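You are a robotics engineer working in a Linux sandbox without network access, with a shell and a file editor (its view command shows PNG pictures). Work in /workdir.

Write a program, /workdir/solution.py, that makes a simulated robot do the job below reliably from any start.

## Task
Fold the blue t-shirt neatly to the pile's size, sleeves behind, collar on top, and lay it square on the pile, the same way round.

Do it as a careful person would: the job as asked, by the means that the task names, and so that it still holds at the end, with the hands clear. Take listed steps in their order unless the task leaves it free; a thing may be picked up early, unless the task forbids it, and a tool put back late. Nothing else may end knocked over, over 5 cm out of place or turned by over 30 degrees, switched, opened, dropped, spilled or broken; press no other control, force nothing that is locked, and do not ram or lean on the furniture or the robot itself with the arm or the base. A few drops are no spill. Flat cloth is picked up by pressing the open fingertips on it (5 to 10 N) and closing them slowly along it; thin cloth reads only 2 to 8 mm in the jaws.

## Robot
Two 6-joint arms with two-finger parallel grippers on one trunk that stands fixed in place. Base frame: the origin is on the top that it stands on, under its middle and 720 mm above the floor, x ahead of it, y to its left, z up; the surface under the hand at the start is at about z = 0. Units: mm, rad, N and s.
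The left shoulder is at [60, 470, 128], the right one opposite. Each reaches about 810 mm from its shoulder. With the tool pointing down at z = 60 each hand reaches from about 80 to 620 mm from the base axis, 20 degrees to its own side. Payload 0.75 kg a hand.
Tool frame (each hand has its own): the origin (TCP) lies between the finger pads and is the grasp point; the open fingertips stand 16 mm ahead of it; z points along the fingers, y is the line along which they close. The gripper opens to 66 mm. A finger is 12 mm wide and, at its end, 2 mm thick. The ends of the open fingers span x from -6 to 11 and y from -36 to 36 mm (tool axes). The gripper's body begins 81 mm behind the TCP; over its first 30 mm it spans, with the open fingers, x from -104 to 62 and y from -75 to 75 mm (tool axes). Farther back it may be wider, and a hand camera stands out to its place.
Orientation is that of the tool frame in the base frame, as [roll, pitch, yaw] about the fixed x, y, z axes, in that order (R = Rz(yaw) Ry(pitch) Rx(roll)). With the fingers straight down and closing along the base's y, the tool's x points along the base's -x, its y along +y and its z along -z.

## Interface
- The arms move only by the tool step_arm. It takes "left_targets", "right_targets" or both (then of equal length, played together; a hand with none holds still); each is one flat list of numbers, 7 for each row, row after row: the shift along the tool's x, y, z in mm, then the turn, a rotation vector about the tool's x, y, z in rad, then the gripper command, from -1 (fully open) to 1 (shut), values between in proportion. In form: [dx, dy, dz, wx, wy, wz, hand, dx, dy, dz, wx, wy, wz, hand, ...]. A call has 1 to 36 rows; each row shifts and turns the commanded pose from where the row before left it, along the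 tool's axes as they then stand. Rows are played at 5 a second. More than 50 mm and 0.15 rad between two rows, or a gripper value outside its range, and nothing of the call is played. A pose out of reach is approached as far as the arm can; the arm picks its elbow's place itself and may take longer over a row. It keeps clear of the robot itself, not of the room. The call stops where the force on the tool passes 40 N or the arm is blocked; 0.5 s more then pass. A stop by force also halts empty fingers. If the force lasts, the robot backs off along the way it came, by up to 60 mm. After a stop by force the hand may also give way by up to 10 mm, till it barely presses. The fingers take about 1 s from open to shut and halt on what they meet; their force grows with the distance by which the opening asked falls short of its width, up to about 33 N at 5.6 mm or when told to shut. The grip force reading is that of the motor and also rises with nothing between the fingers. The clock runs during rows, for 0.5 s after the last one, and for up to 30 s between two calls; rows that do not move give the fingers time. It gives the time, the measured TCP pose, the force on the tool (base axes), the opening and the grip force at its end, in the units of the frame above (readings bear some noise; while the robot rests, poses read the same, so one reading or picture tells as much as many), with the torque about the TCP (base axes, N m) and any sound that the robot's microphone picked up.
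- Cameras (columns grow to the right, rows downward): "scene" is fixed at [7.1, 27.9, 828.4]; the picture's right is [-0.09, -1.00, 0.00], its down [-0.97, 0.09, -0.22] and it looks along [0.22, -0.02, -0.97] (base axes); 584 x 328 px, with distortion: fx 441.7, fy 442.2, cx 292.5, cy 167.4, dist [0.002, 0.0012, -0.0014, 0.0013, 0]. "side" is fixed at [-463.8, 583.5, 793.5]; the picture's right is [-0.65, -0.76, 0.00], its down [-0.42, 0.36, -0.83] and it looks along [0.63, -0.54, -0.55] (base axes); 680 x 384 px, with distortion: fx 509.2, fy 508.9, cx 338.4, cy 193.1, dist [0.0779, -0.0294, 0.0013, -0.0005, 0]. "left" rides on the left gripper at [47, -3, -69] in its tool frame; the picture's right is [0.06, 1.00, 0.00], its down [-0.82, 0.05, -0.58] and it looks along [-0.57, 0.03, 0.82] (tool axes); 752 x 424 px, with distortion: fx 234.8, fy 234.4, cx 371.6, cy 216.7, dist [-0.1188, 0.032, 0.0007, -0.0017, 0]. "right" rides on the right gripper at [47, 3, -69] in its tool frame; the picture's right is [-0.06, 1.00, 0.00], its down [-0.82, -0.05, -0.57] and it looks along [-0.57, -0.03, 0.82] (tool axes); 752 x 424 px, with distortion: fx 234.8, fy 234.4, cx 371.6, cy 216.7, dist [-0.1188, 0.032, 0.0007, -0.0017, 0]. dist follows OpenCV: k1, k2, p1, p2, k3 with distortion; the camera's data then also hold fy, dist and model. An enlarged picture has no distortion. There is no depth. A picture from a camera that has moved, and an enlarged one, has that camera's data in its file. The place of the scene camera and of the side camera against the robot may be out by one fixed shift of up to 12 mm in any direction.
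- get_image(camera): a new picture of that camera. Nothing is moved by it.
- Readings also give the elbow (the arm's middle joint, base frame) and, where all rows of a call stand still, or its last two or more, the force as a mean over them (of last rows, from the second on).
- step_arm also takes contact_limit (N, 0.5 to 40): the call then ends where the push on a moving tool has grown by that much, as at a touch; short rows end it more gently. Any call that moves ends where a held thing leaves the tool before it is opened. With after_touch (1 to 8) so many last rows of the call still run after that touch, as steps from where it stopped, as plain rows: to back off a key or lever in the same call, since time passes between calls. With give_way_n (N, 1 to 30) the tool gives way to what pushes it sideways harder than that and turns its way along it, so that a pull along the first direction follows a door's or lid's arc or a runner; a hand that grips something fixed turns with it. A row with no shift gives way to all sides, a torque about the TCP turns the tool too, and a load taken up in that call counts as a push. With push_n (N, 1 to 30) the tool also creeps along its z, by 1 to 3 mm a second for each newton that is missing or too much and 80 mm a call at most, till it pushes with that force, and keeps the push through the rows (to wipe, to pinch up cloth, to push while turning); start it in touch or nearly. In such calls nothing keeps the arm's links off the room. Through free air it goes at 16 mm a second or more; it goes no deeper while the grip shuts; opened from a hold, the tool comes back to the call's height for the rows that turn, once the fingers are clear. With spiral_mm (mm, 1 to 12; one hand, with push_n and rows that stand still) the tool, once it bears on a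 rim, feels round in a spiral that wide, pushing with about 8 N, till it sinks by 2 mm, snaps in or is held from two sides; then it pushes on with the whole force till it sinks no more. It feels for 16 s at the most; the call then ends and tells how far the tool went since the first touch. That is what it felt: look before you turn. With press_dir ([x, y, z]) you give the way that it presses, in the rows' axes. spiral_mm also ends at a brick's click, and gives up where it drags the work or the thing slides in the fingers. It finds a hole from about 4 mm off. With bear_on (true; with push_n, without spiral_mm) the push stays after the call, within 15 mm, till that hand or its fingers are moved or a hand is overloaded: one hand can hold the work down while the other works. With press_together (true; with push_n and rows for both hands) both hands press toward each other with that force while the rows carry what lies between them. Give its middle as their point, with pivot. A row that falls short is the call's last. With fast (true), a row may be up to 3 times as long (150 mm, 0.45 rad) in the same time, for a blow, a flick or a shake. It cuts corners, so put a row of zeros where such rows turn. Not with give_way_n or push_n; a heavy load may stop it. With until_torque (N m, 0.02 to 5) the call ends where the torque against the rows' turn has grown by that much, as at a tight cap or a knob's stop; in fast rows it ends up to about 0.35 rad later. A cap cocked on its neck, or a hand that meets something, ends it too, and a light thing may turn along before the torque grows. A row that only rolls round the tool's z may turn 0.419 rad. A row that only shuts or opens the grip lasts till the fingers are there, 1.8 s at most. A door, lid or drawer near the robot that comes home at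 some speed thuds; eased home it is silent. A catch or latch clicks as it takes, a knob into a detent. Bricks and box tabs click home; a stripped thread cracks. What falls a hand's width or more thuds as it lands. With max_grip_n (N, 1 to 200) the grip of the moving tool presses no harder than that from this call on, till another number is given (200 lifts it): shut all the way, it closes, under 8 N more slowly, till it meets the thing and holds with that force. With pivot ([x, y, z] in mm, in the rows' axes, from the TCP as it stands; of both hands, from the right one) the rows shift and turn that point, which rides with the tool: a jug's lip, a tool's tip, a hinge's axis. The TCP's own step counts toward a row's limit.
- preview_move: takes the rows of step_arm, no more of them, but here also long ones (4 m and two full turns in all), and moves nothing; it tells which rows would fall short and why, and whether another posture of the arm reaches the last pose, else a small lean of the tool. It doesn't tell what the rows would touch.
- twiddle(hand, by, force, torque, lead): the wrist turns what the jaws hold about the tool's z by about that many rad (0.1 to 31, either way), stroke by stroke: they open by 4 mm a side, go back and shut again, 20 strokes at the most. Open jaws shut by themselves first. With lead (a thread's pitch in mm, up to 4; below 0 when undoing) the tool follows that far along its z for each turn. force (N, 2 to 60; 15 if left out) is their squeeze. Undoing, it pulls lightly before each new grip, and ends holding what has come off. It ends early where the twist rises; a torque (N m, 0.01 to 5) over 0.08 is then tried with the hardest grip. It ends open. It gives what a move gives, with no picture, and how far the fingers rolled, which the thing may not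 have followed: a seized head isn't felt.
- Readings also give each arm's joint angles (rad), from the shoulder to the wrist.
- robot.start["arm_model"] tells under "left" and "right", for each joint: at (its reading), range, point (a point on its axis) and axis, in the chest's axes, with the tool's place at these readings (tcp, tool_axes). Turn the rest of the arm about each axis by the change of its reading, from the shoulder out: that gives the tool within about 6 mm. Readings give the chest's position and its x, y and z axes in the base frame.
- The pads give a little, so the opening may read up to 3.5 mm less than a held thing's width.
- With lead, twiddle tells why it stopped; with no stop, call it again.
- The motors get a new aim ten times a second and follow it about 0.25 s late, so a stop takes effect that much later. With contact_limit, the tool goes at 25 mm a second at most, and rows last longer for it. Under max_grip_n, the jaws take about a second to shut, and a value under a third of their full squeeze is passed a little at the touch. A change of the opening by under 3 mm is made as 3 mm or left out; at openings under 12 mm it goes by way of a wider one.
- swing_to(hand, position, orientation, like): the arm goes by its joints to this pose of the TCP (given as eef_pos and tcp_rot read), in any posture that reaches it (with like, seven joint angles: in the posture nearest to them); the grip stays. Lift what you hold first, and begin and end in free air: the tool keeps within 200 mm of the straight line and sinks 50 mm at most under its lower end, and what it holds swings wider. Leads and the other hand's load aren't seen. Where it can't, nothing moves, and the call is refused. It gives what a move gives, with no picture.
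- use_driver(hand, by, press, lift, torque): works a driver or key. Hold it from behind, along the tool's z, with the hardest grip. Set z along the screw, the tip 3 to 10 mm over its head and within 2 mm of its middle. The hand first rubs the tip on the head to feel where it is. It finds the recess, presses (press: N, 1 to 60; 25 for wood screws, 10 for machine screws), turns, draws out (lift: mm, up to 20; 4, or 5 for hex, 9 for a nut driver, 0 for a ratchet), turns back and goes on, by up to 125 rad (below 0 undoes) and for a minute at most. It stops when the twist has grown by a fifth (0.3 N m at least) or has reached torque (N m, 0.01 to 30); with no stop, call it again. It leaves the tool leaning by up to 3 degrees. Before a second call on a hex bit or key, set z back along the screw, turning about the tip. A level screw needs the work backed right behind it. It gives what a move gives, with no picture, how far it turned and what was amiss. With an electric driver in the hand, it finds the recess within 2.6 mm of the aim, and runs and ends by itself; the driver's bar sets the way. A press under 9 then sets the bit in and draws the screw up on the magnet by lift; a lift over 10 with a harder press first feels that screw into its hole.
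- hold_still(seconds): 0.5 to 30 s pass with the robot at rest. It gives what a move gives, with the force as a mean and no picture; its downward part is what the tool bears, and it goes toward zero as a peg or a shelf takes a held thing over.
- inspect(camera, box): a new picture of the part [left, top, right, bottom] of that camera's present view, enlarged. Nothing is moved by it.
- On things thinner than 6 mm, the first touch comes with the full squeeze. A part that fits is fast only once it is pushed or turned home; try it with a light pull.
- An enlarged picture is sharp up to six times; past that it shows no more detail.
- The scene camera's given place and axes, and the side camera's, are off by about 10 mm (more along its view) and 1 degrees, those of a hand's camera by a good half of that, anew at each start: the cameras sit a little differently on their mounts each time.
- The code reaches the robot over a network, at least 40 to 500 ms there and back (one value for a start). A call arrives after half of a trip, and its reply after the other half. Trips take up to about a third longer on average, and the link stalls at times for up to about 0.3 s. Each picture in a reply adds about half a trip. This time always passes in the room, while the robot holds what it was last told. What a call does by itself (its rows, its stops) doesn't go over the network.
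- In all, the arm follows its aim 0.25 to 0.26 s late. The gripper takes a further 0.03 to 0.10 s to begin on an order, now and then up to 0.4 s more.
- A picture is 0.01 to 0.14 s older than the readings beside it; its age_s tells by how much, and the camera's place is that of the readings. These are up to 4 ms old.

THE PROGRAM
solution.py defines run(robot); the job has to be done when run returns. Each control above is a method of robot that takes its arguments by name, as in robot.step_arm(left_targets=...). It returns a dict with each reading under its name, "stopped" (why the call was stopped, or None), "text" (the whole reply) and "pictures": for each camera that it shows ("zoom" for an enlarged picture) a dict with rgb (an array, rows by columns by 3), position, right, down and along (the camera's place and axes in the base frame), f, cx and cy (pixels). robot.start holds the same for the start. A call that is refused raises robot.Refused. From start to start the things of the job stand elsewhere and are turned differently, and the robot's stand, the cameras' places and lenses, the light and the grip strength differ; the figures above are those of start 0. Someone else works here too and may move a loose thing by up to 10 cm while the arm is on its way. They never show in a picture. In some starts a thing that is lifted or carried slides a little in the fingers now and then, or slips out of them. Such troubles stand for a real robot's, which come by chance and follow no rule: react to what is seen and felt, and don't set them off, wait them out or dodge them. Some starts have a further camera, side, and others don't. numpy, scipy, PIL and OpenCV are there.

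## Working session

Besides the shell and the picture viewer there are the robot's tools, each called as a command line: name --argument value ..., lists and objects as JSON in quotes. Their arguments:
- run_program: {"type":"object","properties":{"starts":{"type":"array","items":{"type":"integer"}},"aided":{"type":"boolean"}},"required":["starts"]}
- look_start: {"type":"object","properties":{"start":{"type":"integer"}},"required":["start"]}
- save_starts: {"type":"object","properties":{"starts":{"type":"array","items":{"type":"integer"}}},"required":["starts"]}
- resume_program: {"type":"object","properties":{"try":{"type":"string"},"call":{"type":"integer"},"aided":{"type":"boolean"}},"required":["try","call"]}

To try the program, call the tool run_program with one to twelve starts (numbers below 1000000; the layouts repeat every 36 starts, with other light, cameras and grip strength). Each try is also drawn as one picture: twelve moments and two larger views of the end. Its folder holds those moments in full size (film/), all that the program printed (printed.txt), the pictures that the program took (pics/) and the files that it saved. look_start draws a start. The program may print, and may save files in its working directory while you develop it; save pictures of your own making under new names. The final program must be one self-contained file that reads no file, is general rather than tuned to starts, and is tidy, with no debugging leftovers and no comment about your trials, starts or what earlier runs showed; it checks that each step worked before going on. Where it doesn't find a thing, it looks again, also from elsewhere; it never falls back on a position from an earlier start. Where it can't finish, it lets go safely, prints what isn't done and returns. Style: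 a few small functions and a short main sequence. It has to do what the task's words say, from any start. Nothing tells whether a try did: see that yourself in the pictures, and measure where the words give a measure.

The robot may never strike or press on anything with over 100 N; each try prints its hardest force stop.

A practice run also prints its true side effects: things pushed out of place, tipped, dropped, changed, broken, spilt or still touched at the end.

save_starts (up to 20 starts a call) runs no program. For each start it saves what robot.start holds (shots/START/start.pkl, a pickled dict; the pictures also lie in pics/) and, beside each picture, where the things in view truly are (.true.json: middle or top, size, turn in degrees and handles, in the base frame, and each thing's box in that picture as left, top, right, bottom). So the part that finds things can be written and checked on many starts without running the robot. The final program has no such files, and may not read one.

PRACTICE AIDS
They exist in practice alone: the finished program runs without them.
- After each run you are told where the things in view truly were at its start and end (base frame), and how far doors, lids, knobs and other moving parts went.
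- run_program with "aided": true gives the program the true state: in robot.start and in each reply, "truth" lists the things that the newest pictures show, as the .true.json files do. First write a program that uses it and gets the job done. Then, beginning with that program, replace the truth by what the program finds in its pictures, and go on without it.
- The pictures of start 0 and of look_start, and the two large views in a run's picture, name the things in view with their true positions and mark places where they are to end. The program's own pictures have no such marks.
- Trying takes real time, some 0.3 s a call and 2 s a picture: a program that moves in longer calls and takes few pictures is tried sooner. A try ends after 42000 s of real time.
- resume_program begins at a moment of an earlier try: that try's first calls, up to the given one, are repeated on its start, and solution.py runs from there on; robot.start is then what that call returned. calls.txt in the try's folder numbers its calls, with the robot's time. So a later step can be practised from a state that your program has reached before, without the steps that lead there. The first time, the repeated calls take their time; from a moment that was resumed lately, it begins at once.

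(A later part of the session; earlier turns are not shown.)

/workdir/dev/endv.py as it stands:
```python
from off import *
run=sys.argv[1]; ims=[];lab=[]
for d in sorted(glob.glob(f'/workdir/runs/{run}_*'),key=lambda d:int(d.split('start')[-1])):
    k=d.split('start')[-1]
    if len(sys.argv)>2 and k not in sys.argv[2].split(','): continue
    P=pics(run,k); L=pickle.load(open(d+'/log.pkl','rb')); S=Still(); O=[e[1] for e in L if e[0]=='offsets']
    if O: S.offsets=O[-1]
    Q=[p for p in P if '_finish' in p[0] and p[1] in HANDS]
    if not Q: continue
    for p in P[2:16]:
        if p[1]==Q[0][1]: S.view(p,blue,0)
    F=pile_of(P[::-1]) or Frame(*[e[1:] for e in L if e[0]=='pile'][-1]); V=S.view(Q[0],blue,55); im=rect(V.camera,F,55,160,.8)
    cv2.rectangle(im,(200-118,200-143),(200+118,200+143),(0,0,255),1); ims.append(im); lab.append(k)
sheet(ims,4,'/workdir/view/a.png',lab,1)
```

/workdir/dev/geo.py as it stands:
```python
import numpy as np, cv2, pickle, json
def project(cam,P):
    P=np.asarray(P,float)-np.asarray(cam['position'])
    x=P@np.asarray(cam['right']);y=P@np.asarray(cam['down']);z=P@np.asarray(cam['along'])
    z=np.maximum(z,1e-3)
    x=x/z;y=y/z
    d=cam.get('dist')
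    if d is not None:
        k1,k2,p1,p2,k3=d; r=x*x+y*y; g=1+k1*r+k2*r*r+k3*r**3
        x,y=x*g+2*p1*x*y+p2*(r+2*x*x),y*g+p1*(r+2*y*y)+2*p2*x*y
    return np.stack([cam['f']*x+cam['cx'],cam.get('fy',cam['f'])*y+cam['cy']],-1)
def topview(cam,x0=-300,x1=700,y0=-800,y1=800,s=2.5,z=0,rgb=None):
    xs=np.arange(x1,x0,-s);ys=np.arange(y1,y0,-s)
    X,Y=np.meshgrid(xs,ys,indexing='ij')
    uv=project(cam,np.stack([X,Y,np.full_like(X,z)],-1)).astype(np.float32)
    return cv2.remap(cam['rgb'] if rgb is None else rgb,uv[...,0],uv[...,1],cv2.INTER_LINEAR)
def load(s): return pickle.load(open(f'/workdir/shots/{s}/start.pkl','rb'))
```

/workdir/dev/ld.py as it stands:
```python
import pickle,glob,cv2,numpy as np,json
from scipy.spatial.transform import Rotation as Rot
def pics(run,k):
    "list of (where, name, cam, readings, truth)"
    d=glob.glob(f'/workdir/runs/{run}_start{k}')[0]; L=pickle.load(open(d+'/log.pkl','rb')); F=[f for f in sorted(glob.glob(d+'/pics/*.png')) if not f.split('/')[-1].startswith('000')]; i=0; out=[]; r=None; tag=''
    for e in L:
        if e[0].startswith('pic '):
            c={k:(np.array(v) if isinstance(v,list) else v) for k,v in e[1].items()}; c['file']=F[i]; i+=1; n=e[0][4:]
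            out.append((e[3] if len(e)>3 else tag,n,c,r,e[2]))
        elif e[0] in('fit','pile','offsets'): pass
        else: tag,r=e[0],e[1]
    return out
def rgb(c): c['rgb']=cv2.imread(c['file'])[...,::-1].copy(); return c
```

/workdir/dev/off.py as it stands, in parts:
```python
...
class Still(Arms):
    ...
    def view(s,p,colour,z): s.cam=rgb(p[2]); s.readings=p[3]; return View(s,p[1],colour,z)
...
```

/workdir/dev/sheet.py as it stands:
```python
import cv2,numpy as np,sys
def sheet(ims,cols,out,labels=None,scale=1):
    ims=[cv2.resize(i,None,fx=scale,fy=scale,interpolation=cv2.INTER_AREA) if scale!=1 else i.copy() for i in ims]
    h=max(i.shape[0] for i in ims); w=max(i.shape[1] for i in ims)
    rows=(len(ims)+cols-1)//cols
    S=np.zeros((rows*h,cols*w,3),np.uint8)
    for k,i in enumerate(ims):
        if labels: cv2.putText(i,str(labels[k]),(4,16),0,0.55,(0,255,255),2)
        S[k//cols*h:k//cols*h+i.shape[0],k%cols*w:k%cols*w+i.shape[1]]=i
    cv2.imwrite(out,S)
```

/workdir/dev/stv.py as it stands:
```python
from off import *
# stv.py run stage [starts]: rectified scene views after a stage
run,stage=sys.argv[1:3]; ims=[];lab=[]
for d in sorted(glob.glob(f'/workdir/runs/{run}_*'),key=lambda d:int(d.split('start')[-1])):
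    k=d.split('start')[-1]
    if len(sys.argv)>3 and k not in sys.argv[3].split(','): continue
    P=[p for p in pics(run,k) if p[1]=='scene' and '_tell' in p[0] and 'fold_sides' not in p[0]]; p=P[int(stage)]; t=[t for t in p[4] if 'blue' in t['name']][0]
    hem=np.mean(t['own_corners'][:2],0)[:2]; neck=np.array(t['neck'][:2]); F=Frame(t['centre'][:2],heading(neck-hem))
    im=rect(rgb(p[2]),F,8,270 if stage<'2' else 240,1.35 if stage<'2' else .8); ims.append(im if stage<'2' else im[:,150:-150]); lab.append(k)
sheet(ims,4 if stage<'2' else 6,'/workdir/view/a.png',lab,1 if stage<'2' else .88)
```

run_program --starts '[365,369,378,387,390,380,393,386,370,335,317,364]' --aided true

```text
start 365: the program ran to its end; ended at 227 s after 146 calls; force stops 0; side effects: none; picture: runs/045_start365/film.png
truly, at the start (base frame, mm): blue t-shirt middle [161.0, -160.0, 25.0], its own corners (two of the hem, then the upper outer ends) [[201.0, -168.0, 2.0], [153.0, -126.0, 39.0], [122.0, -58.0, 18.0], [229.0, -255.0, 1.0]], the middle of its top edge [34.0, -127.0, 5.0], 23% lying open; folded t-shirt middle [140.0, 219.0, 31.0], turned 62.0 degrees
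truly, at the end (base frame, mm): blue t-shirt middle [146.0, 209.0, 53.0], its own corners (two of the hem, then the upper outer ends) [[26.0, 140.0, 29.0], [133.0, 308.0, 57.0], [88.0, 252.0, 43.0], [91.0, 246.0, 59.0]], the middle of its top edge [29.0, 252.0, 40.0], 32% lying open; folded t-shirt middle [144.0, 221.0, 31.0], turned 64.0 degrees; folded t-shirt middle [132.0, 216.0, 10.0], turned 59.0 degrees

start 369: the program ran to its end; ended at 248 s after 143 calls; force stops 0; side effects: none; picture: runs/045_start369/film.png
truly, at the start (base frame, mm): blue t-shirt middle [189.0, -71.0, 25.0], its own corners (two of the hem, then the upper outer ends) [[225.0, -91.0, 2.0], [192.0, -36.0, 39.0], [183.0, 38.0, 18.0], [225.0, -182.0, 1.0]], the middle of its top edge [79.0, -1.0, 5.0], 23% lying open; folded t-shirt middle [170.0, 185.0, 31.0], turned 89.0 degrees; folded t-shirt middle [160.0, 183.0, 10.0], turned 87.0 degrees
truly, at the end (base frame, mm): blue t-shirt middle [177.0, 194.0, 57.0], its own corners (two of the hem, then the upper outer ends) [[142.0, 158.0, 65.0], [121.0, 204.0, 47.0], [105.0, 163.0, 42.0], [132.0, 234.0, 73.0]], the middle of its top edge [51.0, 192.0, 39.0], 28% lying open; folded t-shirt middle [170.0, 185.0, 31.0], turned 89.0 degrees; folded t-shirt middle [160.0, 183.0, 10.0], turned 87.0 degrees

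start 378: the program ran to its end; ended at 189 s after 144 calls; force stops 0; side effects: none; picture: runs/045_start378/film.png
truly, at the start (base frame, mm): blue t-shirt middle [160.0, -99.0, 25.0], its own corners (two of the hem, then the upper outer ends) [[193.0, -123.0, 2.0], [167.0, -65.0, 39.0], [168.0, 10.0, 18.0], [181.0, -214.0, 1.0]], the middle of its top edge [60.0, -15.0, 5.0], 23% lying open; folded t-shirt middle [213.0, 203.0, 31.0], turned 118.0 degrees; folded t-shirt middle [207.0, 199.0, 10.0], turned 115.0 degrees
truly, at the end (base frame, mm): blue t-shirt middle [227.0, 210.0, 55.0], its own corners (two of the hem, then the upper outer ends) [[192.0, 96.0, 44.0], [152.0, 228.0, 48.0], [177.0, 178.0, 43.0], [155.0, 218.0, 66.0]], the middle of its top edge [136.0, 116.0, 43.0], 31% lying open; folded t-shirt middle [213.0, 203.0, 31.0], turned 118.0 degrees; folded t-shirt middle [207.0, 199.0, 10.0], turned 115.0 degrees

start 387: the program ran to its end; ended at 244 s after 143 calls; force stops 0; side effects: none; picture: runs/045_start387/film.png
truly, at the start (base frame, mm): blue t-shirt middle [226.0, -88.0, 25.0], its own corners (two of the hem, then the upper outer ends) [[255.0, -116.0, 2.0], [237.0, -55.0, 38.0], [248.0, 19.0, 18.0], [231.0, -205.0, 1.0]], the middle of its top edge [137.0, 9.0, 5.0], 23% lying open; folded t-shirt middle [260.0, 229.0, 31.0], turned 103.0 degrees; folded t-shirt middle [250.0, 216.0, 10.0], turned 100.0 degrees
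truly, at the end (base frame, mm): blue t-shirt middle [272.0, 235.0, 58.0], its own corners (two of the hem, then the upper outer ends) [[194.0, 160.0, 46.0], [210.0, 267.0, 56.0], [219.0, 229.0, 44.0], [217.0, 263.0, 72.0]], the middle of its top edge [156.0, 194.0, 43.0], 29% lying open; folded t-shirt middle [260.0, 229.0, 31.0], turned 103.0 degrees; folded t-shirt middle [250.0, 216.0, 10.0], turned 100.0 degrees

start 390: the program ran to its end; ended at 263 s after 146 calls; force stops 0; side effects: none; picture: runs/045_start390/film.png
truly, at the start (base frame, mm): blue t-shirt middle [230.0, -38.0, 25.0], its own corners (two of the hem, then the upper outer ends) [[263.0, -61.0, 2.0], [236.0, -4.0, 39.0], [237.0, 72.0, 18.0], [253.0, -152.0, 1.0]], the middle of its top edge [129.0, 45.0, 5.0], 23% lying open; folded t-shirt middle [220.0, 252.0, 31.0], turned 63.0 degrees; folded t-shirt middle [211.0, 248.0, 10.0], turned 61.0 degrees
truly, at the end (base frame, mm): blue t-shirt middle [230.0, 249.0, 58.0], its own corners (two of the hem, then the upper outer ends) [[136.0, 238.0, 61.0], [185.0, 276.0, 54.0], [166.0, 269.0, 47.0], [164.0, 276.0, 62.0]], the middle of its top edge [127.0, 311.0, 43.0], 29% lying open; folded t-shirt middle [220.0, 252.0, 31.0], turned 63.0 degrees; folded t-shirt middle [211.0, 248.0, 10.0], turned 61.0 degrees

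start 380: the program ran to its end; ended at 205 s after 143 calls; force stops 0; side effects: none; picture: runs/045_start380/film.png
truly, at the start (base frame, mm): blue t-shirt middle [230.0, -15.0, 25.0], its own corners (two of the hem, then the upper outer ends) [[266.0, -33.0, 2.0], [231.0, 20.0, 39.0], [221.0, 94.0, 18.0], [269.0, -125.0, 1.0]], the middle of its top edge [117.0, 52.0, 5.0], 23% lying open; folded t-shirt middle [230.0, 285.0, 31.0], turned 103.0 degrees; folded t-shirt middle [220.0, 273.0, 10.0], turned 101.0 degrees
truly, at the end (base frame, mm): blue t-shirt middle [248.0, 293.0, 58.0], its own corners (two of the hem, then the upper outer ends) [[187.0, 235.0, 48.0], [191.0, 298.0, 53.0], [183.0, 286.0, 44.0], [181.0, 289.0, 60.0]], the middle of its top edge [128.0, 267.0, 43.0], 29% lying open; folded t-shirt middle [230.0, 285.0, 31.0], turned 103.0 degrees; folded t-shirt middle [220.0, 273.0, 10.0], turned 101.0 degrees

start 393: the program ran to its end; ended at 227 s after 144 calls; force stops 0; side effects: none; picture: runs/045_start393/film.png
truly, at the start (base frame, mm): blue t-shirt middle [159.0, -124.0, 25.0], its own corners (two of the hem, then the upper outer ends) [[199.0, -128.0, 2.0], [148.0, -91.0, 38.0], [113.0, -26.0, 16.0], [234.0, -213.0, 1.0]], the middle of its top edge [30.0, -100.0, 5.0], 22% lying open
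truly, at the end (base frame, mm): blue t-shirt middle [95.0, 211.0, 57.0], its own corners (two of the hem, then the upper outer ends) [[-3.0, 215.0, 43.0], [70.0, 267.0, 50.0], [59.0, 247.0, 44.0], [57.0, 277.0, 54.0]], the middle of its top edge [-10.0, 276.0, 43.0], 29% lying open; folded t-shirt middle [81.0, 218.0, 31.0], turned 62.0 degrees; folded t-shirt middle [72.0, 215.0, 10.0], turned 59.0 degrees

start 386: the program ran to its end; ended at 224 s after 143 calls; force stops 0; side effects: none; picture: runs/045_start386/film.png
truly, at the start (base frame, mm): blue t-shirt middle [175.0, -92.0, 25.0], its own corners (two of the hem, then the upper outer ends) [[206.0, -119.0, 2.0], [185.0, -59.0, 39.0], [193.0, 16.0, 18.0], [186.0, -209.0, 1.0]], the middle of its top edge [82.0, 0.0, 5.0], 22% lying open; folded t-shirt middle [235.0, 181.0, 31.0], turned 83.0 degrees; folded t-shirt middle [225.0, 184.0, 10.0], turned 81.0 degrees
truly, at the end (base frame, mm): blue t-shirt middle [247.0, 181.0, 57.0], its own corners (two of the hem, then the upper outer ends) [[164.0, 143.0, 49.0], [186.0, 220.0, 48.0], [201.0, 205.0, 47.0], [198.0, 237.0, 63.0]], the middle of its top edge [129.0, 203.0, 43.0], 28% lying open; folded t-shirt middle [235.0, 181.0, 31.0], turned 83.0 degrees; folded t-shirt middle [225.0, 184.0, 10.0], turned 81.0 degrees

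start 370: the program ran to its end; ended at 216 s after 143 calls; force stops 0; side effects: none; picture: runs/045_start370/film.png
truly, at the start (base frame, mm): blue t-shirt middle [193.0, -71.0, 25.0], its own corners (two of the hem, then the upper outer ends) [[223.0, -99.0, 2.0], [204.0, -38.0, 39.0], [212.0, 36.0, 18.0], [203.0, -188.0, 1.0]], the middle of its top edge [102.0, 23.0, 5.0], 23% lying open; folded t-shirt middle [231.0, 267.0, 31.0], turned 85.0 degrees; folded t-shirt middle [221.0, 268.0, 10.0], turned 82.0 degrees
truly, at the end (base frame, mm): blue t-shirt middle [248.0, 270.0, 59.0], its own corners (two of the hem, then the upper outer ends) [[182.0, 260.0, 48.0], [198.0, 296.0, 54.0], [197.0, 293.0, 52.0], [195.0, 323.0, 66.0]], the middle of its top edge [129.0, 287.0, 43.0], 27% lying open; folded t-shirt middle [231.0, 267.0, 31.0], turned 85.0 degrees; folded t-shirt middle [221.0, 268.0, 10.0], turned 82.0 degrees

start 335: the program ran to its end; ended at 237 s after 144 calls; force stops 0; side effects: none; picture: runs/045_start335/film.png
truly, at the start (base frame, mm): blue t-shirt middle [199.0, -123.0, 25.0], its own corners (two of the hem, then the upper outer ends) [[228.0, -151.0, 2.0], [210.0, -90.0, 39.0], [221.0, -16.0, 18.0], [205.0, -240.0, 1.0]], the middle of its top edge [110.0, -26.0, 5.0], 23% lying open; folded t-shirt middle [127.0, 233.0, 31.0], turned 117.0 degrees; folded t-shirt middle [121.0, 228.0, 10.0], turned 115.0 degrees
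truly, at the end (base frame, mm): blue t-shirt middle [138.0, 240.0, 58.0], its own corners (two of the hem, then the upper outer ends) [[84.0, 159.0, 43.0], [93.0, 251.0, 49.0], [85.0, 215.0, 45.0], [53.0, 249.0, 67.0]], the middle of its top edge [32.0, 173.0, 43.0], 28% lying open; folded t-shirt middle [127.0, 233.0, 31.0], turned 117.0 degrees; folded t-shirt middle [121.0, 228.0, 10.0], turned 115.0 degrees

start 317: the program ran to its end; ended at 235 s after 146 calls; force stops 0; side effects: none; picture: runs/045_start317/film.png
truly, at the start (base frame, mm): blue t-shirt middle [203.0, -7.0, 25.0], its own corners (two of the hem, then the upper outer ends) [[240.0, -23.0, 2.0], [202.0, 28.0, 39.0], [186.0, 101.0, 18.0], [249.0, -114.0, 1.0]], the middle of its top edge [86.0, 52.0, 5.0], 23% lying open; folded t-shirt middle [243.0, 286.0, 31.0], turned 114.0 degrees; folded t-shirt middle [235.0, 279.0, 10.0], turned 112.0 degrees
truly, at the end (base frame, mm): blue t-shirt middle [248.0, 286.0, 57.0], its own corners (two of the hem, then the upper outer ends) [[208.0, 258.0, 46.0], [187.0, 298.0, 46.0], [198.0, 261.0, 43.0], [177.0, 275.0, 52.0]], the middle of its top edge [127.0, 251.0, 34.0], 29% lying open; folded t-shirt middle [243.0, 286.0, 31.0], turned 114.0 degrees; folded t-shirt middle [235.0, 279.0, 10.0], turned 112.0 degrees

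start 364: the program ran to its end; ended at 195 s after 143 calls; force stops 0; side effects: none; picture: runs/045_start364/film.png
truly, at the start (base frame, mm): blue t-shirt middle [202.0, -61.0, 25.0], its own corners (two of the hem, then the upper outer ends) [[240.0, -75.0, 2.0], [199.0, -27.0, 39.0], [178.0, 46.0, 18.0], [255.0, -166.0, 1.0]], the middle of its top edge [82.0, -9.0, 5.0], 22% lying open; folded t-shirt middle [163.0, 210.0, 31.0], turned 91.0 degrees
truly, at the end (base frame, mm): blue t-shirt middle [175.0, 212.0, 58.0], its own corners (two of the hem, then the upper outer ends) [[117.0, 183.0, 51.0], [124.0, 232.0, 50.0], [135.0, 211.0, 46.0], [102.0, 239.0, 51.0]], the middle of its top edge [49.0, 224.0, 43.0], 29% lying open; folded t-shirt middle [163.0, 210.0, 31.0], turned 91.0 degrees; folded t-shirt middle [153.0, 206.0, 10.0], turned 88.0 degrees
```

```bash
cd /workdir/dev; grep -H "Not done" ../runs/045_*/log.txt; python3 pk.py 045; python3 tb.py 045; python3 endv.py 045
```

```text
../runs/045_start365/log.txt:Not done: the shirt does not lie within 25 mm of the pile's size and edges
045 317 B strip [170, 167, 172] widths [179 178 189 203 200 195] extent [109 107] 216 ends [114 109] 223
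045 335 B strip [166, 172, 173] widths [168 169 177 188 191 182] extent [93 98] 191 ends [118 107] 225
045 364 B strip [177, 177, 178] widths [180 173 185 192 192 192] extent [ 94 100] 194 ends [109 115] 224
045 365 B strip [179, 170, 184] widths [190 200 211 221 206 202] extent [119 103] 222 ends [113 116] 229
045 369 B strip [161, 175, 162] widths [165 165 178 185 185 183] extent [88 98] 186 ends [106 116] 222
045 370 B strip [178, 171, 189] widths [168 171 176 176 175 175] extent [84 95] 179 ends [116 102] 218
045 378 B strip [139, 168, 176] widths [176 194 203 202 197 193] extent [111 102] 213 ends [119 120] 239
045 380 B strip [178, 171, 175] widths [175 182 199 198 194 184] extent [ 94 106] 200 ends [133  89] 222
045 386 B strip [174, 176, 181] widths [170 177 185 184 183 182] extent [93 97] 190 ends [114 102] 216
045 387 B strip [166, 172, 180] widths [173 177 186 194 187 179] extent [ 96 101] 197 ends [118 105] 223
045 390 B strip [176, 186, 182] widths [171 176 188 198 200 196] extent [ 94 106] 200 ends [112 111] 223
045 393 B strip [172, 170, 179] widths [175 180 188 190 191 187] extent [104  90] 194 ends [117 108] 225
  run     k     A     n    wF    wN   w2F   w2N    uF    uN    zF    zN  span stret   top   mid  hemF  hemN cuffF cuffN  neck foldF foldN    w0    ws  open   dhF   dhN dneck  ztop
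   45   370     0     1   6.4   6.2   6.2   5.9   -41    43    12    10    80     7   178   171   -27    34   -68    53    -7    80    87   168   176    27   -16    -8    18    82
   45   335     0     2   6.1   5.8   5.8   5.8   -43    41    15    14    81     7   166   172   -32    12   -60    66    -5    80    85   168   188    28    14    19    -5    84
   45   369     0     1   5.4   5.8   4.8   5.4   -43    42    13    17    82     7   161   175   -28   -25   -64    46    -5    81    85   165   185    28    -1    43    10    83
   45   386     0     1   6.3   6.1   6.1   5.9   -44    41    13    12    82     9   174   176   -44    35   -76    48    -5    82    89   170   184    28     2    -2    14    80
   45   317     0     2   6.1   7.0   5.5   6.4   -42    41    13    11    80     7   170   167   -24    48   -69    55     3    94    71   179   203    28   -13   -14    12    81
   45   364     0     1   5.5   5.8   5.0   5.5   -43    42    14    10    82     7   177   177   -63    28   -79    32    -4    84    90   180   192    28   -37    -5    20    82
   45   380     0     1   6.1   6.4   5.7   6.0   -42    42    13     7    81    11   178   171   -20    31   -53    56    -7    76    93   175   198    28    19   -10    12    81
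   45   387     0     1   5.6   5.4   5.5   5.3   -42    42    16     9    81    11   166   172   -38    45   -61    58    -3    83    83   173   194    28    14     3    -8    86
   45   390     0     1   5.8   6.6   5.3   6.2   -45    46     9    15    88     7   176   186   -61    20   -59    45    -6    75    88   171   198    28   -10   -15    16    81
   45   393     0     1   5.7   6.8   4.9   6.5   -41    40    12     8    78     8   172   170   -49    30   -70    62   -12    80    80   175   190    28    -7     8    20    80
   45   378     0     1   4.8   5.5   4.3   5.3   -43    42    15    11    82     4   139   168   -59    10   -69    52    -8    72    90   176   202    31    26    41   -33    80
   45   365     0     1   5.5   5.5   4.9   5.1   -42    40    14     9    80     6   179   170   -59    11   -63    39   -19   102    80   190   221    32    66    62    -4    82
```

View /workdir/view/a.png

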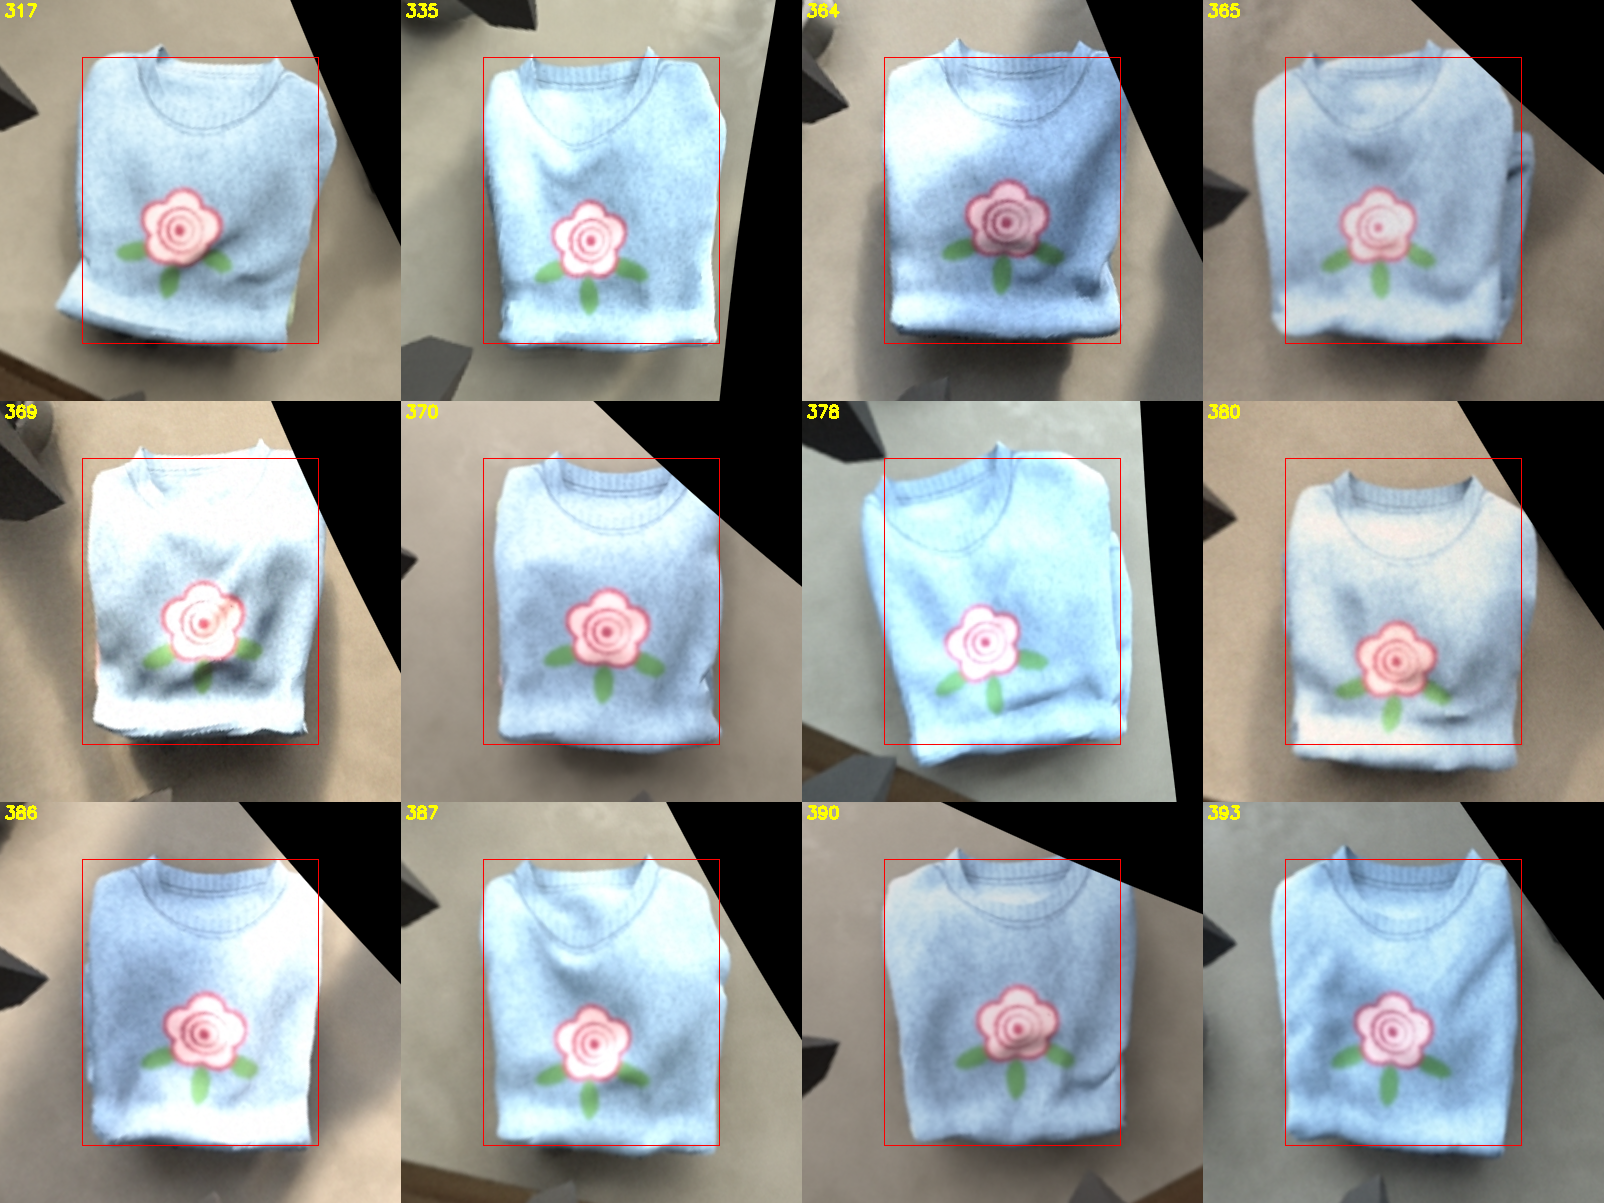

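```bash
cd /workdir/dev; python3 shv.py 045:378 045:335 045:365 045:370; cp ../view/a.png ../view/b.png; python3 stv.py 045 2; python3 sh.py 045; python3 gs.py 045 | tail -5
```

```text
045 317 L29 A neck in fit   3   7 tip  93  42 dist  96 score 87 w 38 | err  -1 width 170 neck in plan  -3 in strip   3 | at 265 -213 103
045 335 L11 A neck in fit  12   0 tip  93  40 dist  90 score 88 w 44 | err  -9 width 166 neck in plan   0 in strip  -5 | at 253 -214 100
045 364 L 4 A neck in fit   1  10 tip  93  44 dist  97 score 89 w 32 | err  20 width 177 neck in plan  17 in strip  -4 | at 262 -216 97
045 365 L 5 A neck in fit   7   3 tip  93  42 dist  94 score 87 w 34 | err  20 width 179 neck in plan  33 in strip -19 | at 252 -218 97
045 369 L 9 A neck in fit   7   6 tip  94  40 dist  93 score 90 w 38 | err -20 width 161 neck in plan -11 in strip  -5 | at 272 -241 111
045 370 L10 A neck in fit   0   9 tip  91  42 dist  97 score 88 w 34 | err  16 width 178 neck in plan  26 in strip  -7 | at 265 -217 100
045 378 L18 A neck in fit  16   5 tip  96  40 dist  86 score 86 w 39 | err -20 width 139 neck in plan  -9 in strip  -8 | at 253 -219 100
045 380 L20 A neck in fit   4   4 tip  92  40 dist  95 score 85 w 38 | err  -7 width 178 neck in plan   2 in strip  -7 | at 251 -208 97
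045 386 L26 A neck in fit   1   9 tip  91  42 dist  96 score 89 w 31 | err  19 width 174 neck in plan  26 in strip  -5 | at 263 -218 97
045 387 L27 A neck in fit   9   3 tip  92  42 dist  90 score 86 w 40 | err -16 width 166 neck in plan  -6 in strip  -3 | at 247 -211 94
045 390 L30 A neck in fit   7   4 tip  93  40 dist  93 score 89 w 38 | err  15 width 176 neck in plan  24 in strip  -6 | at 256 -217 97
045 393 L33 A neck in fit  12   5 tip  92  43 dist  87 score 87 w 30 | err   3 width 172 neck in plan  16 in strip -12 | at 253 -213 94
B [nan nan nan nan nan nan nan nan nan nan nan nan nan nan nan] 
 sd [nan nan nan nan nan nan nan nan nan nan nan nan nan nan nan]
A [   1.     7.1    5.8   93.1   41.9   93.3   88.3   36.3    1.7  169.7    9.6   -6.5  258.3 -217.6   99.3] 
 sd [ 0.   5.   2.9  1.3  1.2  3.5  1.5  4.  15.3 10.7 15.   5.   7.2  7.9  4.4]
[(235, np.float64(45.5), '317'), (235, np.float64(45.5), '369'), (235, np.float64(45.5), '386')] [(235, np.float64(45.5), '378'), (235, np.float64(45.5), '378'), (235, np.float64(45.5), '380'), (235, np.float64(45.5), '380'), (235, np.float64(45.5), '386'), (235, np.float64(45.5), '386'), (235, np.float64(45.5), '387'), (235, np.float64(45.5), '387'), (235, np.float64(45.5), '390'), (235, np.float64(45.5), '390'), (235, np.float64(45.5), '393'), (235, np.float64(45.5), '393')]
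A hem xy turn, shoulder xy turn/workdir/dev/sh.py:22: RuntimeWarning: Mean of empty slice.
  for A in(0,1): print('BA'[A],R[R[:,0]==A].mean(0),'\n sd',R[R[:,0]==A].std(0))
numpy/_core/_methods.py:136: RuntimeWarning: invalid value encountered in divide
  ret = um.true_divide(
numpy/_core/_methods.py:222: RuntimeWarning: Degrees of freedom <= 0 for slice
  ret = _var(a, axis=axis, dtype=dtype, out=out, ddof=ddof,
numpy/_core/_methods.py:180: RuntimeWarning: invalid value encountered in divide
  arrmean = um.true_divide(arrmean, div, out=arrmean,
numpy/_core/_methods.py:211: RuntimeWarning: invalid value encountered in divide
  ret = um.true_divide(
numpy/_core/fromnumeric.py:3860: RuntimeWarning: Mean of empty slice.
  return _methods._mean(a, axis=axis, dtype=dtype,
numpy/_core/_methods.py:144: RuntimeWarning: invalid value encountered in scalar divide
  ret = ret.dtype.type(ret / rcount)
Traceback (most recent call last):
  File "/workdir/dev/gs.py", line 16, in <module>
    A=np.array(R[b]); print('AB'[b],'hem xy turn, shoulder xy turn'); print(' med',np.median(A,0),'\n min',A.min(0),'\n max',A.max(0))
                                                                                                           ~~~~~^^^
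ValueError: zero-size array to reduction operation minimum which has no identity
```

View /workdir/view/b.png

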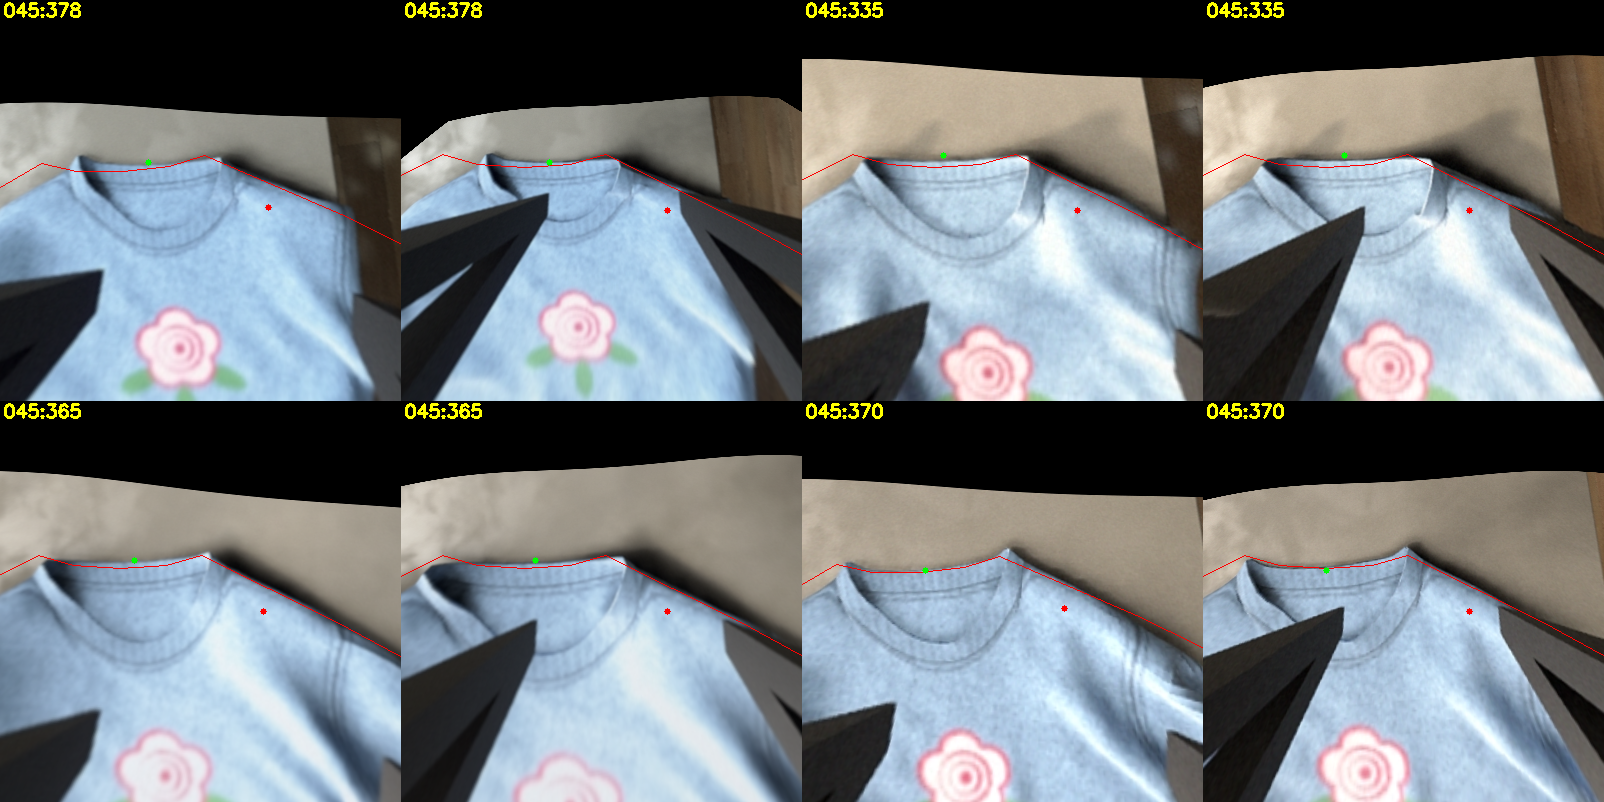

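View /workdir/view/a.png

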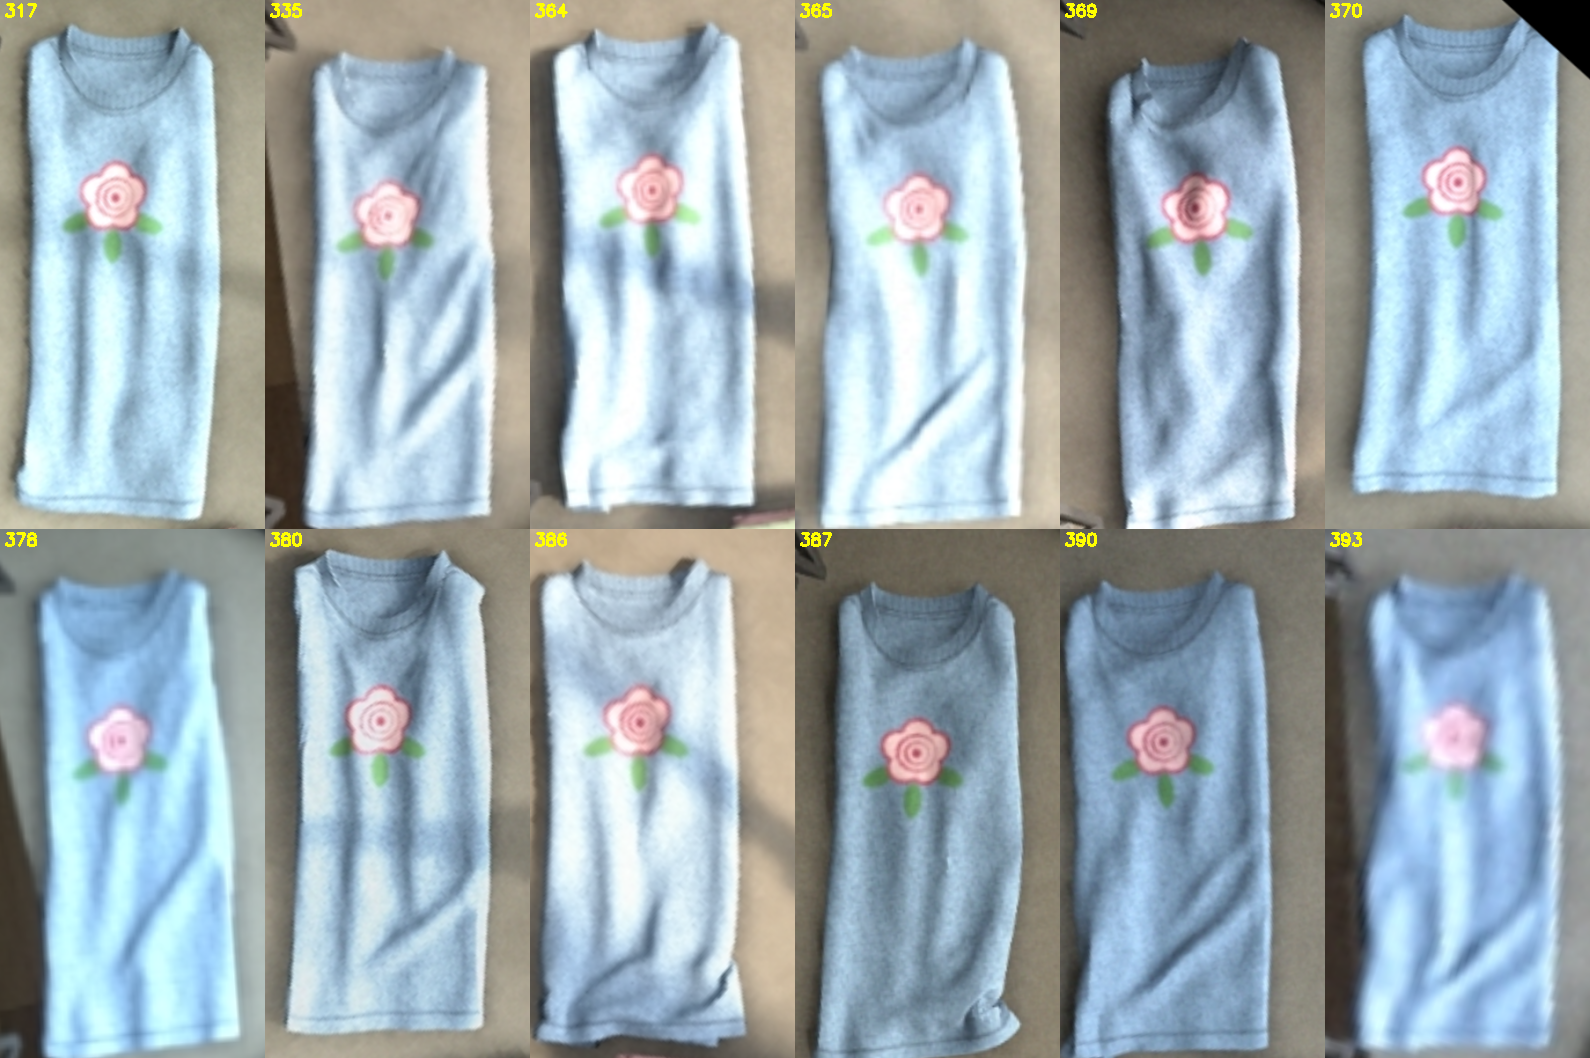

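```bash
cd /workdir/dev; cat > mv.py <<'E'
from off import *
# measure_strip views with the colour mask
rows=[]
for a in sys.argv[1:]:
    run,k=a.split(':'); d=f'/workdir/runs/{run}_start{k}'; L=pickle.load(open(d+'/log.pkl','rb')); P=pics(run,k); S=Still(); S.offsets=[e[1] for e in L if e[0]=='offsets'][0]; row=[]
    for p in [p for p in P if 'measure_strip' in p[0] and p[1]!='scene'][:5]:
        v=S.view(p,blue,8); im=v.picture['rgb'][...,::-1].copy(); cs,_=cv2.findContours(np.uint8(v.evidence>0),cv2.RETR_LIST,cv2.CHAIN_APPROX_NONE); cv2.drawContours(im,cs,-1,(0,0,255),2)
        row.append(cv2.resize(im[:,76:-76],(380,268)))
    rows.append(np.hstack(row))
cv2.imwrite('../view/a.png',np.vstack(rows))
E
python3 mv.py 045:378 045:365 045:317; for k in 378 365 317; do echo == $k; grep -E "WIDTH|END|TRUTH (strip|fold)|HOLDS|errors|PILE near" ../runs/045_start$k/log.txt | cut -c1-170; done
```

```text
== 378
  PILE near [2.1 3.9] turn 5.0
errors {'right': np.float64(-20.0), 'left': np.float64(20.0)}
  TRUTH strip [[74, 431, 13], [4, 415, 2], [58, 91, 1], [-62, 105, 5], [-9, 3, 2]] top 28.0 corners [[115, 423], [-64, 429], [-89, 20], [61, 4]]
    WIDTH 142.0
    WIDTH 139.0
    END moved [13.5 -9. ]
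    WIDTH 176.0
    WIDTH 176.0
    END moved [18.  6.]
    WIDTH 168.0
  TRUTH fold [[-59, -196, 13], [10, -176, 2], [-69, 144, 1], [52, 139, 5], [-8, 237, 2]] top 28.0 corners [[-100, -191], [79, -184], [73, 226], [-78, 230]]
HOLDS {'right': (np.float64(-43.1902777053248), 0.89), 'left': (np.float64(42.30176155754062), 0.37)}
== 365
  PILE near [-1.1  4.7] turn 0.7
errors {'right': np.float64(20.0), 'left': np.float64(20.0)}
  TRUTH strip [[65, 434, 3], [-4, 411, 2], [75, 101, 1], [-27, 99, 15], [33, 0, 2]] top 25.0 corners [[112, 429], [-70, 418], [-52, 4], [111, 12]]
    WIDTH 182.0
    WIDTH 179.0
    END moved [-25.5   3. ]
    WIDTH 181.0
    WIDTH 184.0
    END moved [17.5 -1. ]
    WIDTH 170.0
  TRUTH fold [[-59, -205, 3], [11, -183, 2], [-63, 128, 1], [39, 128, 15], [-19, 228, 2]] top 25.0 corners [[-105, -200], [77, -192], [67, 223], [-96, 218]]
HOLDS {'right': (np.float64(-42.96235143430966), 0.89), 'left': (np.float64(40.6642724490512), 0.55)}
== 317
  PILE near [-3.1 -1.6] turn -0.3
errors {'right': np.float64(-1.0), 'left': np.float64(-4.0)}
  TRUTH strip [[16, 432, 2], [-56, 424, 2], [67, 121, 1], [-56, 101, 11], [-3, 11, 2]] top 24.0 corners [[77, 432], [-85, 437], [-68, 17], [85, 24]]
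    WIDTH 165.0
    WIDTH 170.0
    END moved [ -6.5 -11. ]
    WIDTH 165.0
    WIDTH 172.0
    END moved [-1.5 14. ]
    WIDTH 167.0
  TRUTH fold [[-24, -189, 2], [48, -184, 2], [-69, 122, 1], [55, 140, 11], [3, 231, 2]] top 24.0 corners [[-85, -188], [77, -196], [68, 223], [-85, 220]]
HOLDS {'right': (np.float64(-42.8577664300798), 0.89), 'left': (np.float64(41.74530413891034), 0.31)}
```

View /workdir/view/a.png

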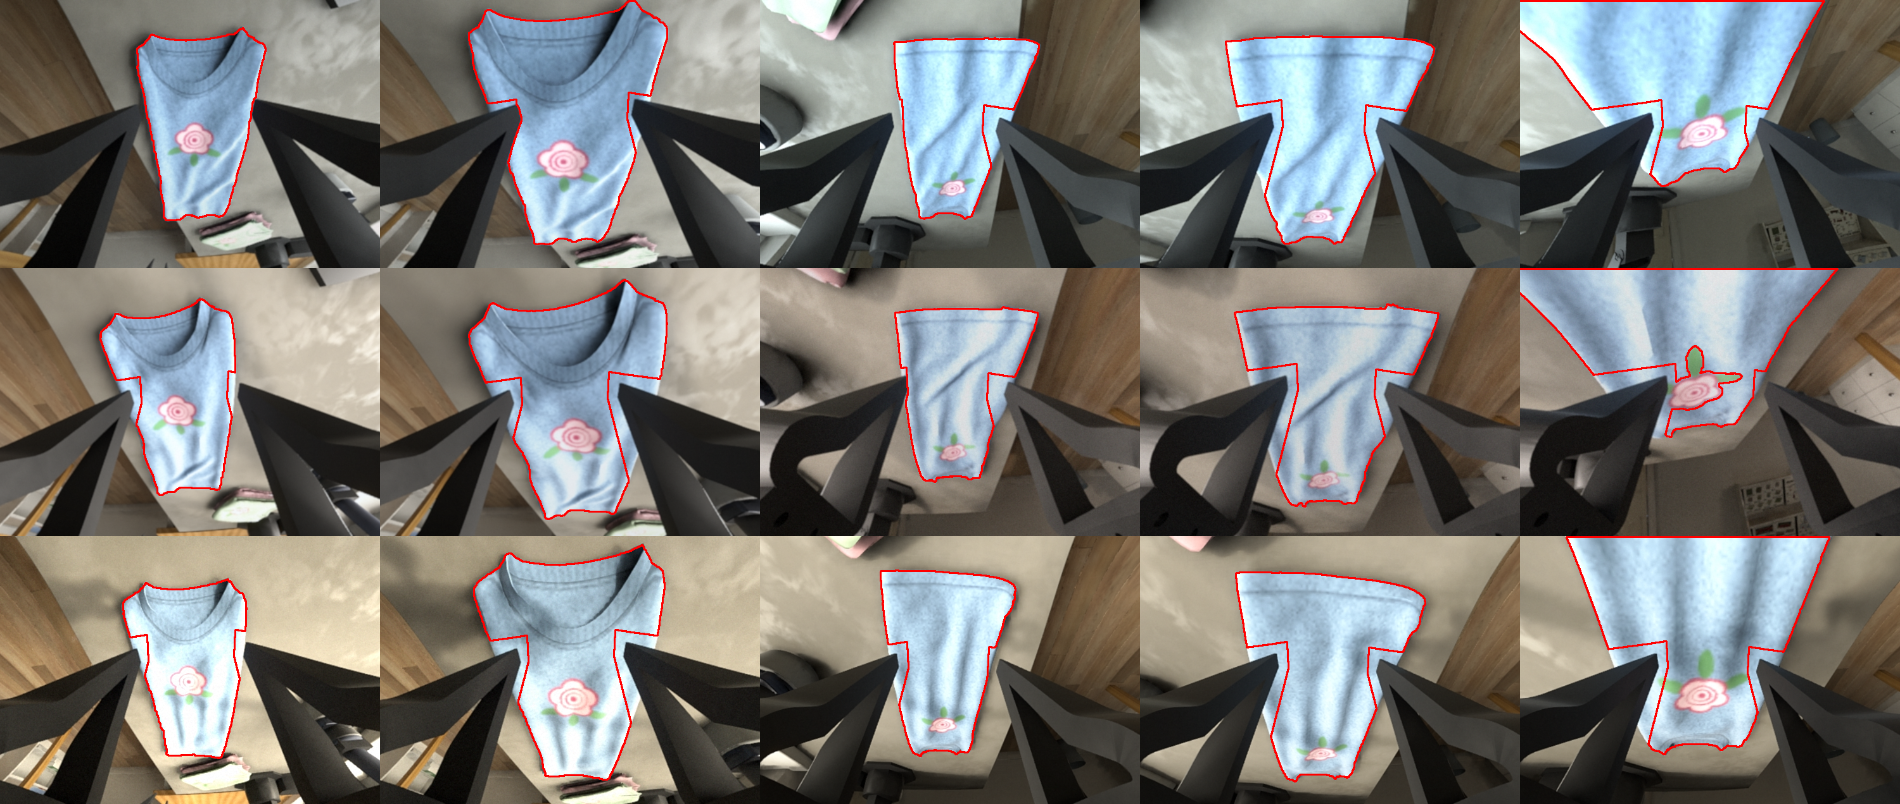

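```bash
cd /workdir/dev; cat tb.py; for r in 034 035 036 039 040 041 042 045; do for d in ../runs/${r}_*; do k=${d##*start}; echo -n "$k:$(grep 'PILE near' $d/log.txt | tail -1 | sed 's/.*turn //') "; done; echo; done
```

```text
from off import *
from pk import packet
import re
# last stage: what was gripped vs. how the packet came out (F = far side, -u; N = near side, +u)
def table(runs):
 R=[]
 for run in runs:
  for d in sorted(glob.glob(f'/workdir/runs/{run}_*'),key=lambda d:int(d.split('start')[-1])):
    k=d.split('start')[-1]; L=pickle.load(open(d+'/log.pkl','rb')); T=open(d+'/log.txt').read()
    def tr(tag):
        m=re.findall(r'TRUTH %s (\[\[.*?\]\]) top ([\d.]+) corners (.*)'%tag,T); return (np.array(eval(m[0][0])),np.array(eval(m[0][2]))) if m else None
    if not(tr('fold') and tr('end')): continue
    P=Frame(*[e[1:] for e in L if e[0]=='pile'][-1]); hs=near_and_far(P)[::-1]; O=[e[1] for e in L if e[0]=='offsets'][-1]
    I=[i for i,e in enumerate(L) if e[0].endswith('press_and_shut') and 'lay_on_pile' in e[0]]; M=[e for e in L[I[-1]:] if e[0].endswith('lay_on_pile')]
    H=eval(re.findall(r'HOLDS (.*)',T)[0].replace('np.float64','').replace('array','np.array')); H={h:(np.ravel(x[0])[0],0) for h,x in H.items()}; w=[int(float(x)) for x in re.findall(r'WIDTH ([\d.]+)',T)]
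    f,e=tr('fold'),tr('end'); E,ends,_=packet(run,k); r=L[I[-1]][1]
    def pose(r,h): return displaced(h,(np.array(r[h+'_eef_pos']),Rotation.from_euler('xyz',r[h+'_tcp_rot'])),O[h])
    def tips(r): return np.array([pose(r,h)[0]+pose(r,h)[1].apply((0,0,10)) for h in hs])
    t0=tips(r); t1=tips(M[-5][1]); c=e[1]; lo=c[c[:,1]<0]; hi=c[c[:,1]>0]; cf=f[1]; hem=np.sort(cf[cf[:,1]<0][:,0])
    row=dict(run=run,k=k,A=int(P.v[0]>0),n=len(I),wF=r[hs[0]+'_gripper_width'],wN=r[hs[1]+'_gripper_width'],w2F=M[-1][1][hs[0]+'_gripper_width'],w2N=M[-1][1][hs[1]+'_gripper_width'],uF=H[hs[0]][0],uN=H[hs[1]][0],zF=t0[0,2],zN=t0[1,2],
      span=np.linalg.norm(t0[0]-t0[1]),stretch=np.linalg.norm(t1[0]-t1[1])-np.linalg.norm(t0[0]-t0[1]),top=w[1],mid=w[4],hemF=f[0][0,0],hemN=f[0][1,0],cuffF=f[0][2,0],cuffN=f[0][3,0],neck=f[0][4,0],
      foldF=-lo[:,0].min(),foldN=lo[:,0].max(),w0=E.sum(1)[0],ws=E.sum(1)[3],open=100*[x for p in L if p[0].startswith('pic') and p[2] for x in p[2] if 'blue' in x['name']][-1]['lies_open'],dhF=f[0][0,0]-e[0][0,0],dhN=e[0][1,0]-f[0][1,0],dneck=e[0][4,0]-f[0][4,0],ztop=float(re.findall(r'TRUTH end .*? top ([\d.]+)',T)[0]))
    R.append(row)
 return R
if __name__=='__main__':
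    R=table(sys.argv[1:]); pickle.dump(R,open('/tmp/tb.pkl','wb')); K=list(R[0]); print(' '.join(k[:5].rjust(5) for k in K))
    for r in sorted(R,key=lambda r:r['open']): print(' '.join(('%5.1f'%r[k] if k[:2] in('wF','wN','w2') else '%5d'%float(r[k])) for k in K))
111:-0.7 123:-1.8 127:1.3 129:0.3 132:0.9 137:1.1 140:-0.8 141:-0.3 149:-0.3 154:0.7 178:3.3 216:-2.0 
126:2.5 134:-0.3 147:0.1 153:1.0 159:-1.5 168:0.6 173:-0.0 176:-0.7 177:0.8 185:1.2 214:2.4 252:-1.1 
221:0.5 222:0.9 223:-0.6 224:-0.3 227:2.0 230:1.2 236:0.5 238:-1.2 243:-0.2 246:1.9 249:0.5 251:0.2 
255:-0.7 257:-0.2 258:0.8 259:-0.4 266:0.8 268:-1.4 272:0.8 275:1.1 279:0.9 280:1.7 281:-0.3 282:1.9 
292:1.3 293:0.5 294:0.1 306:3.6 308:1.7 309:-0.3 315:1.8 316:1.4 317:-0.6 318:2.8 319:2.1 321:0.5 
329:-0.2 330:1.3 331:0.1 335:1.5 342:4.1 344:-0.4 346:-0.5 351:-0.0 352:2.0 353:0.6 354:2.4 356:-1.4 
361:-1.3 365:0.5 369:0.4 370:0.7 372:-1.3 377:0.3 378:5.0 380:0.1 386:0.0 387:0.7 390:2.2 393:0.6 
317:-0.3 335:1.5 364:1.3 365:0.7 369:0.9 370:0.9 378:5.0 380:0.0 386:-0.1 387:1.3 390:2.2 393:0.6 
```

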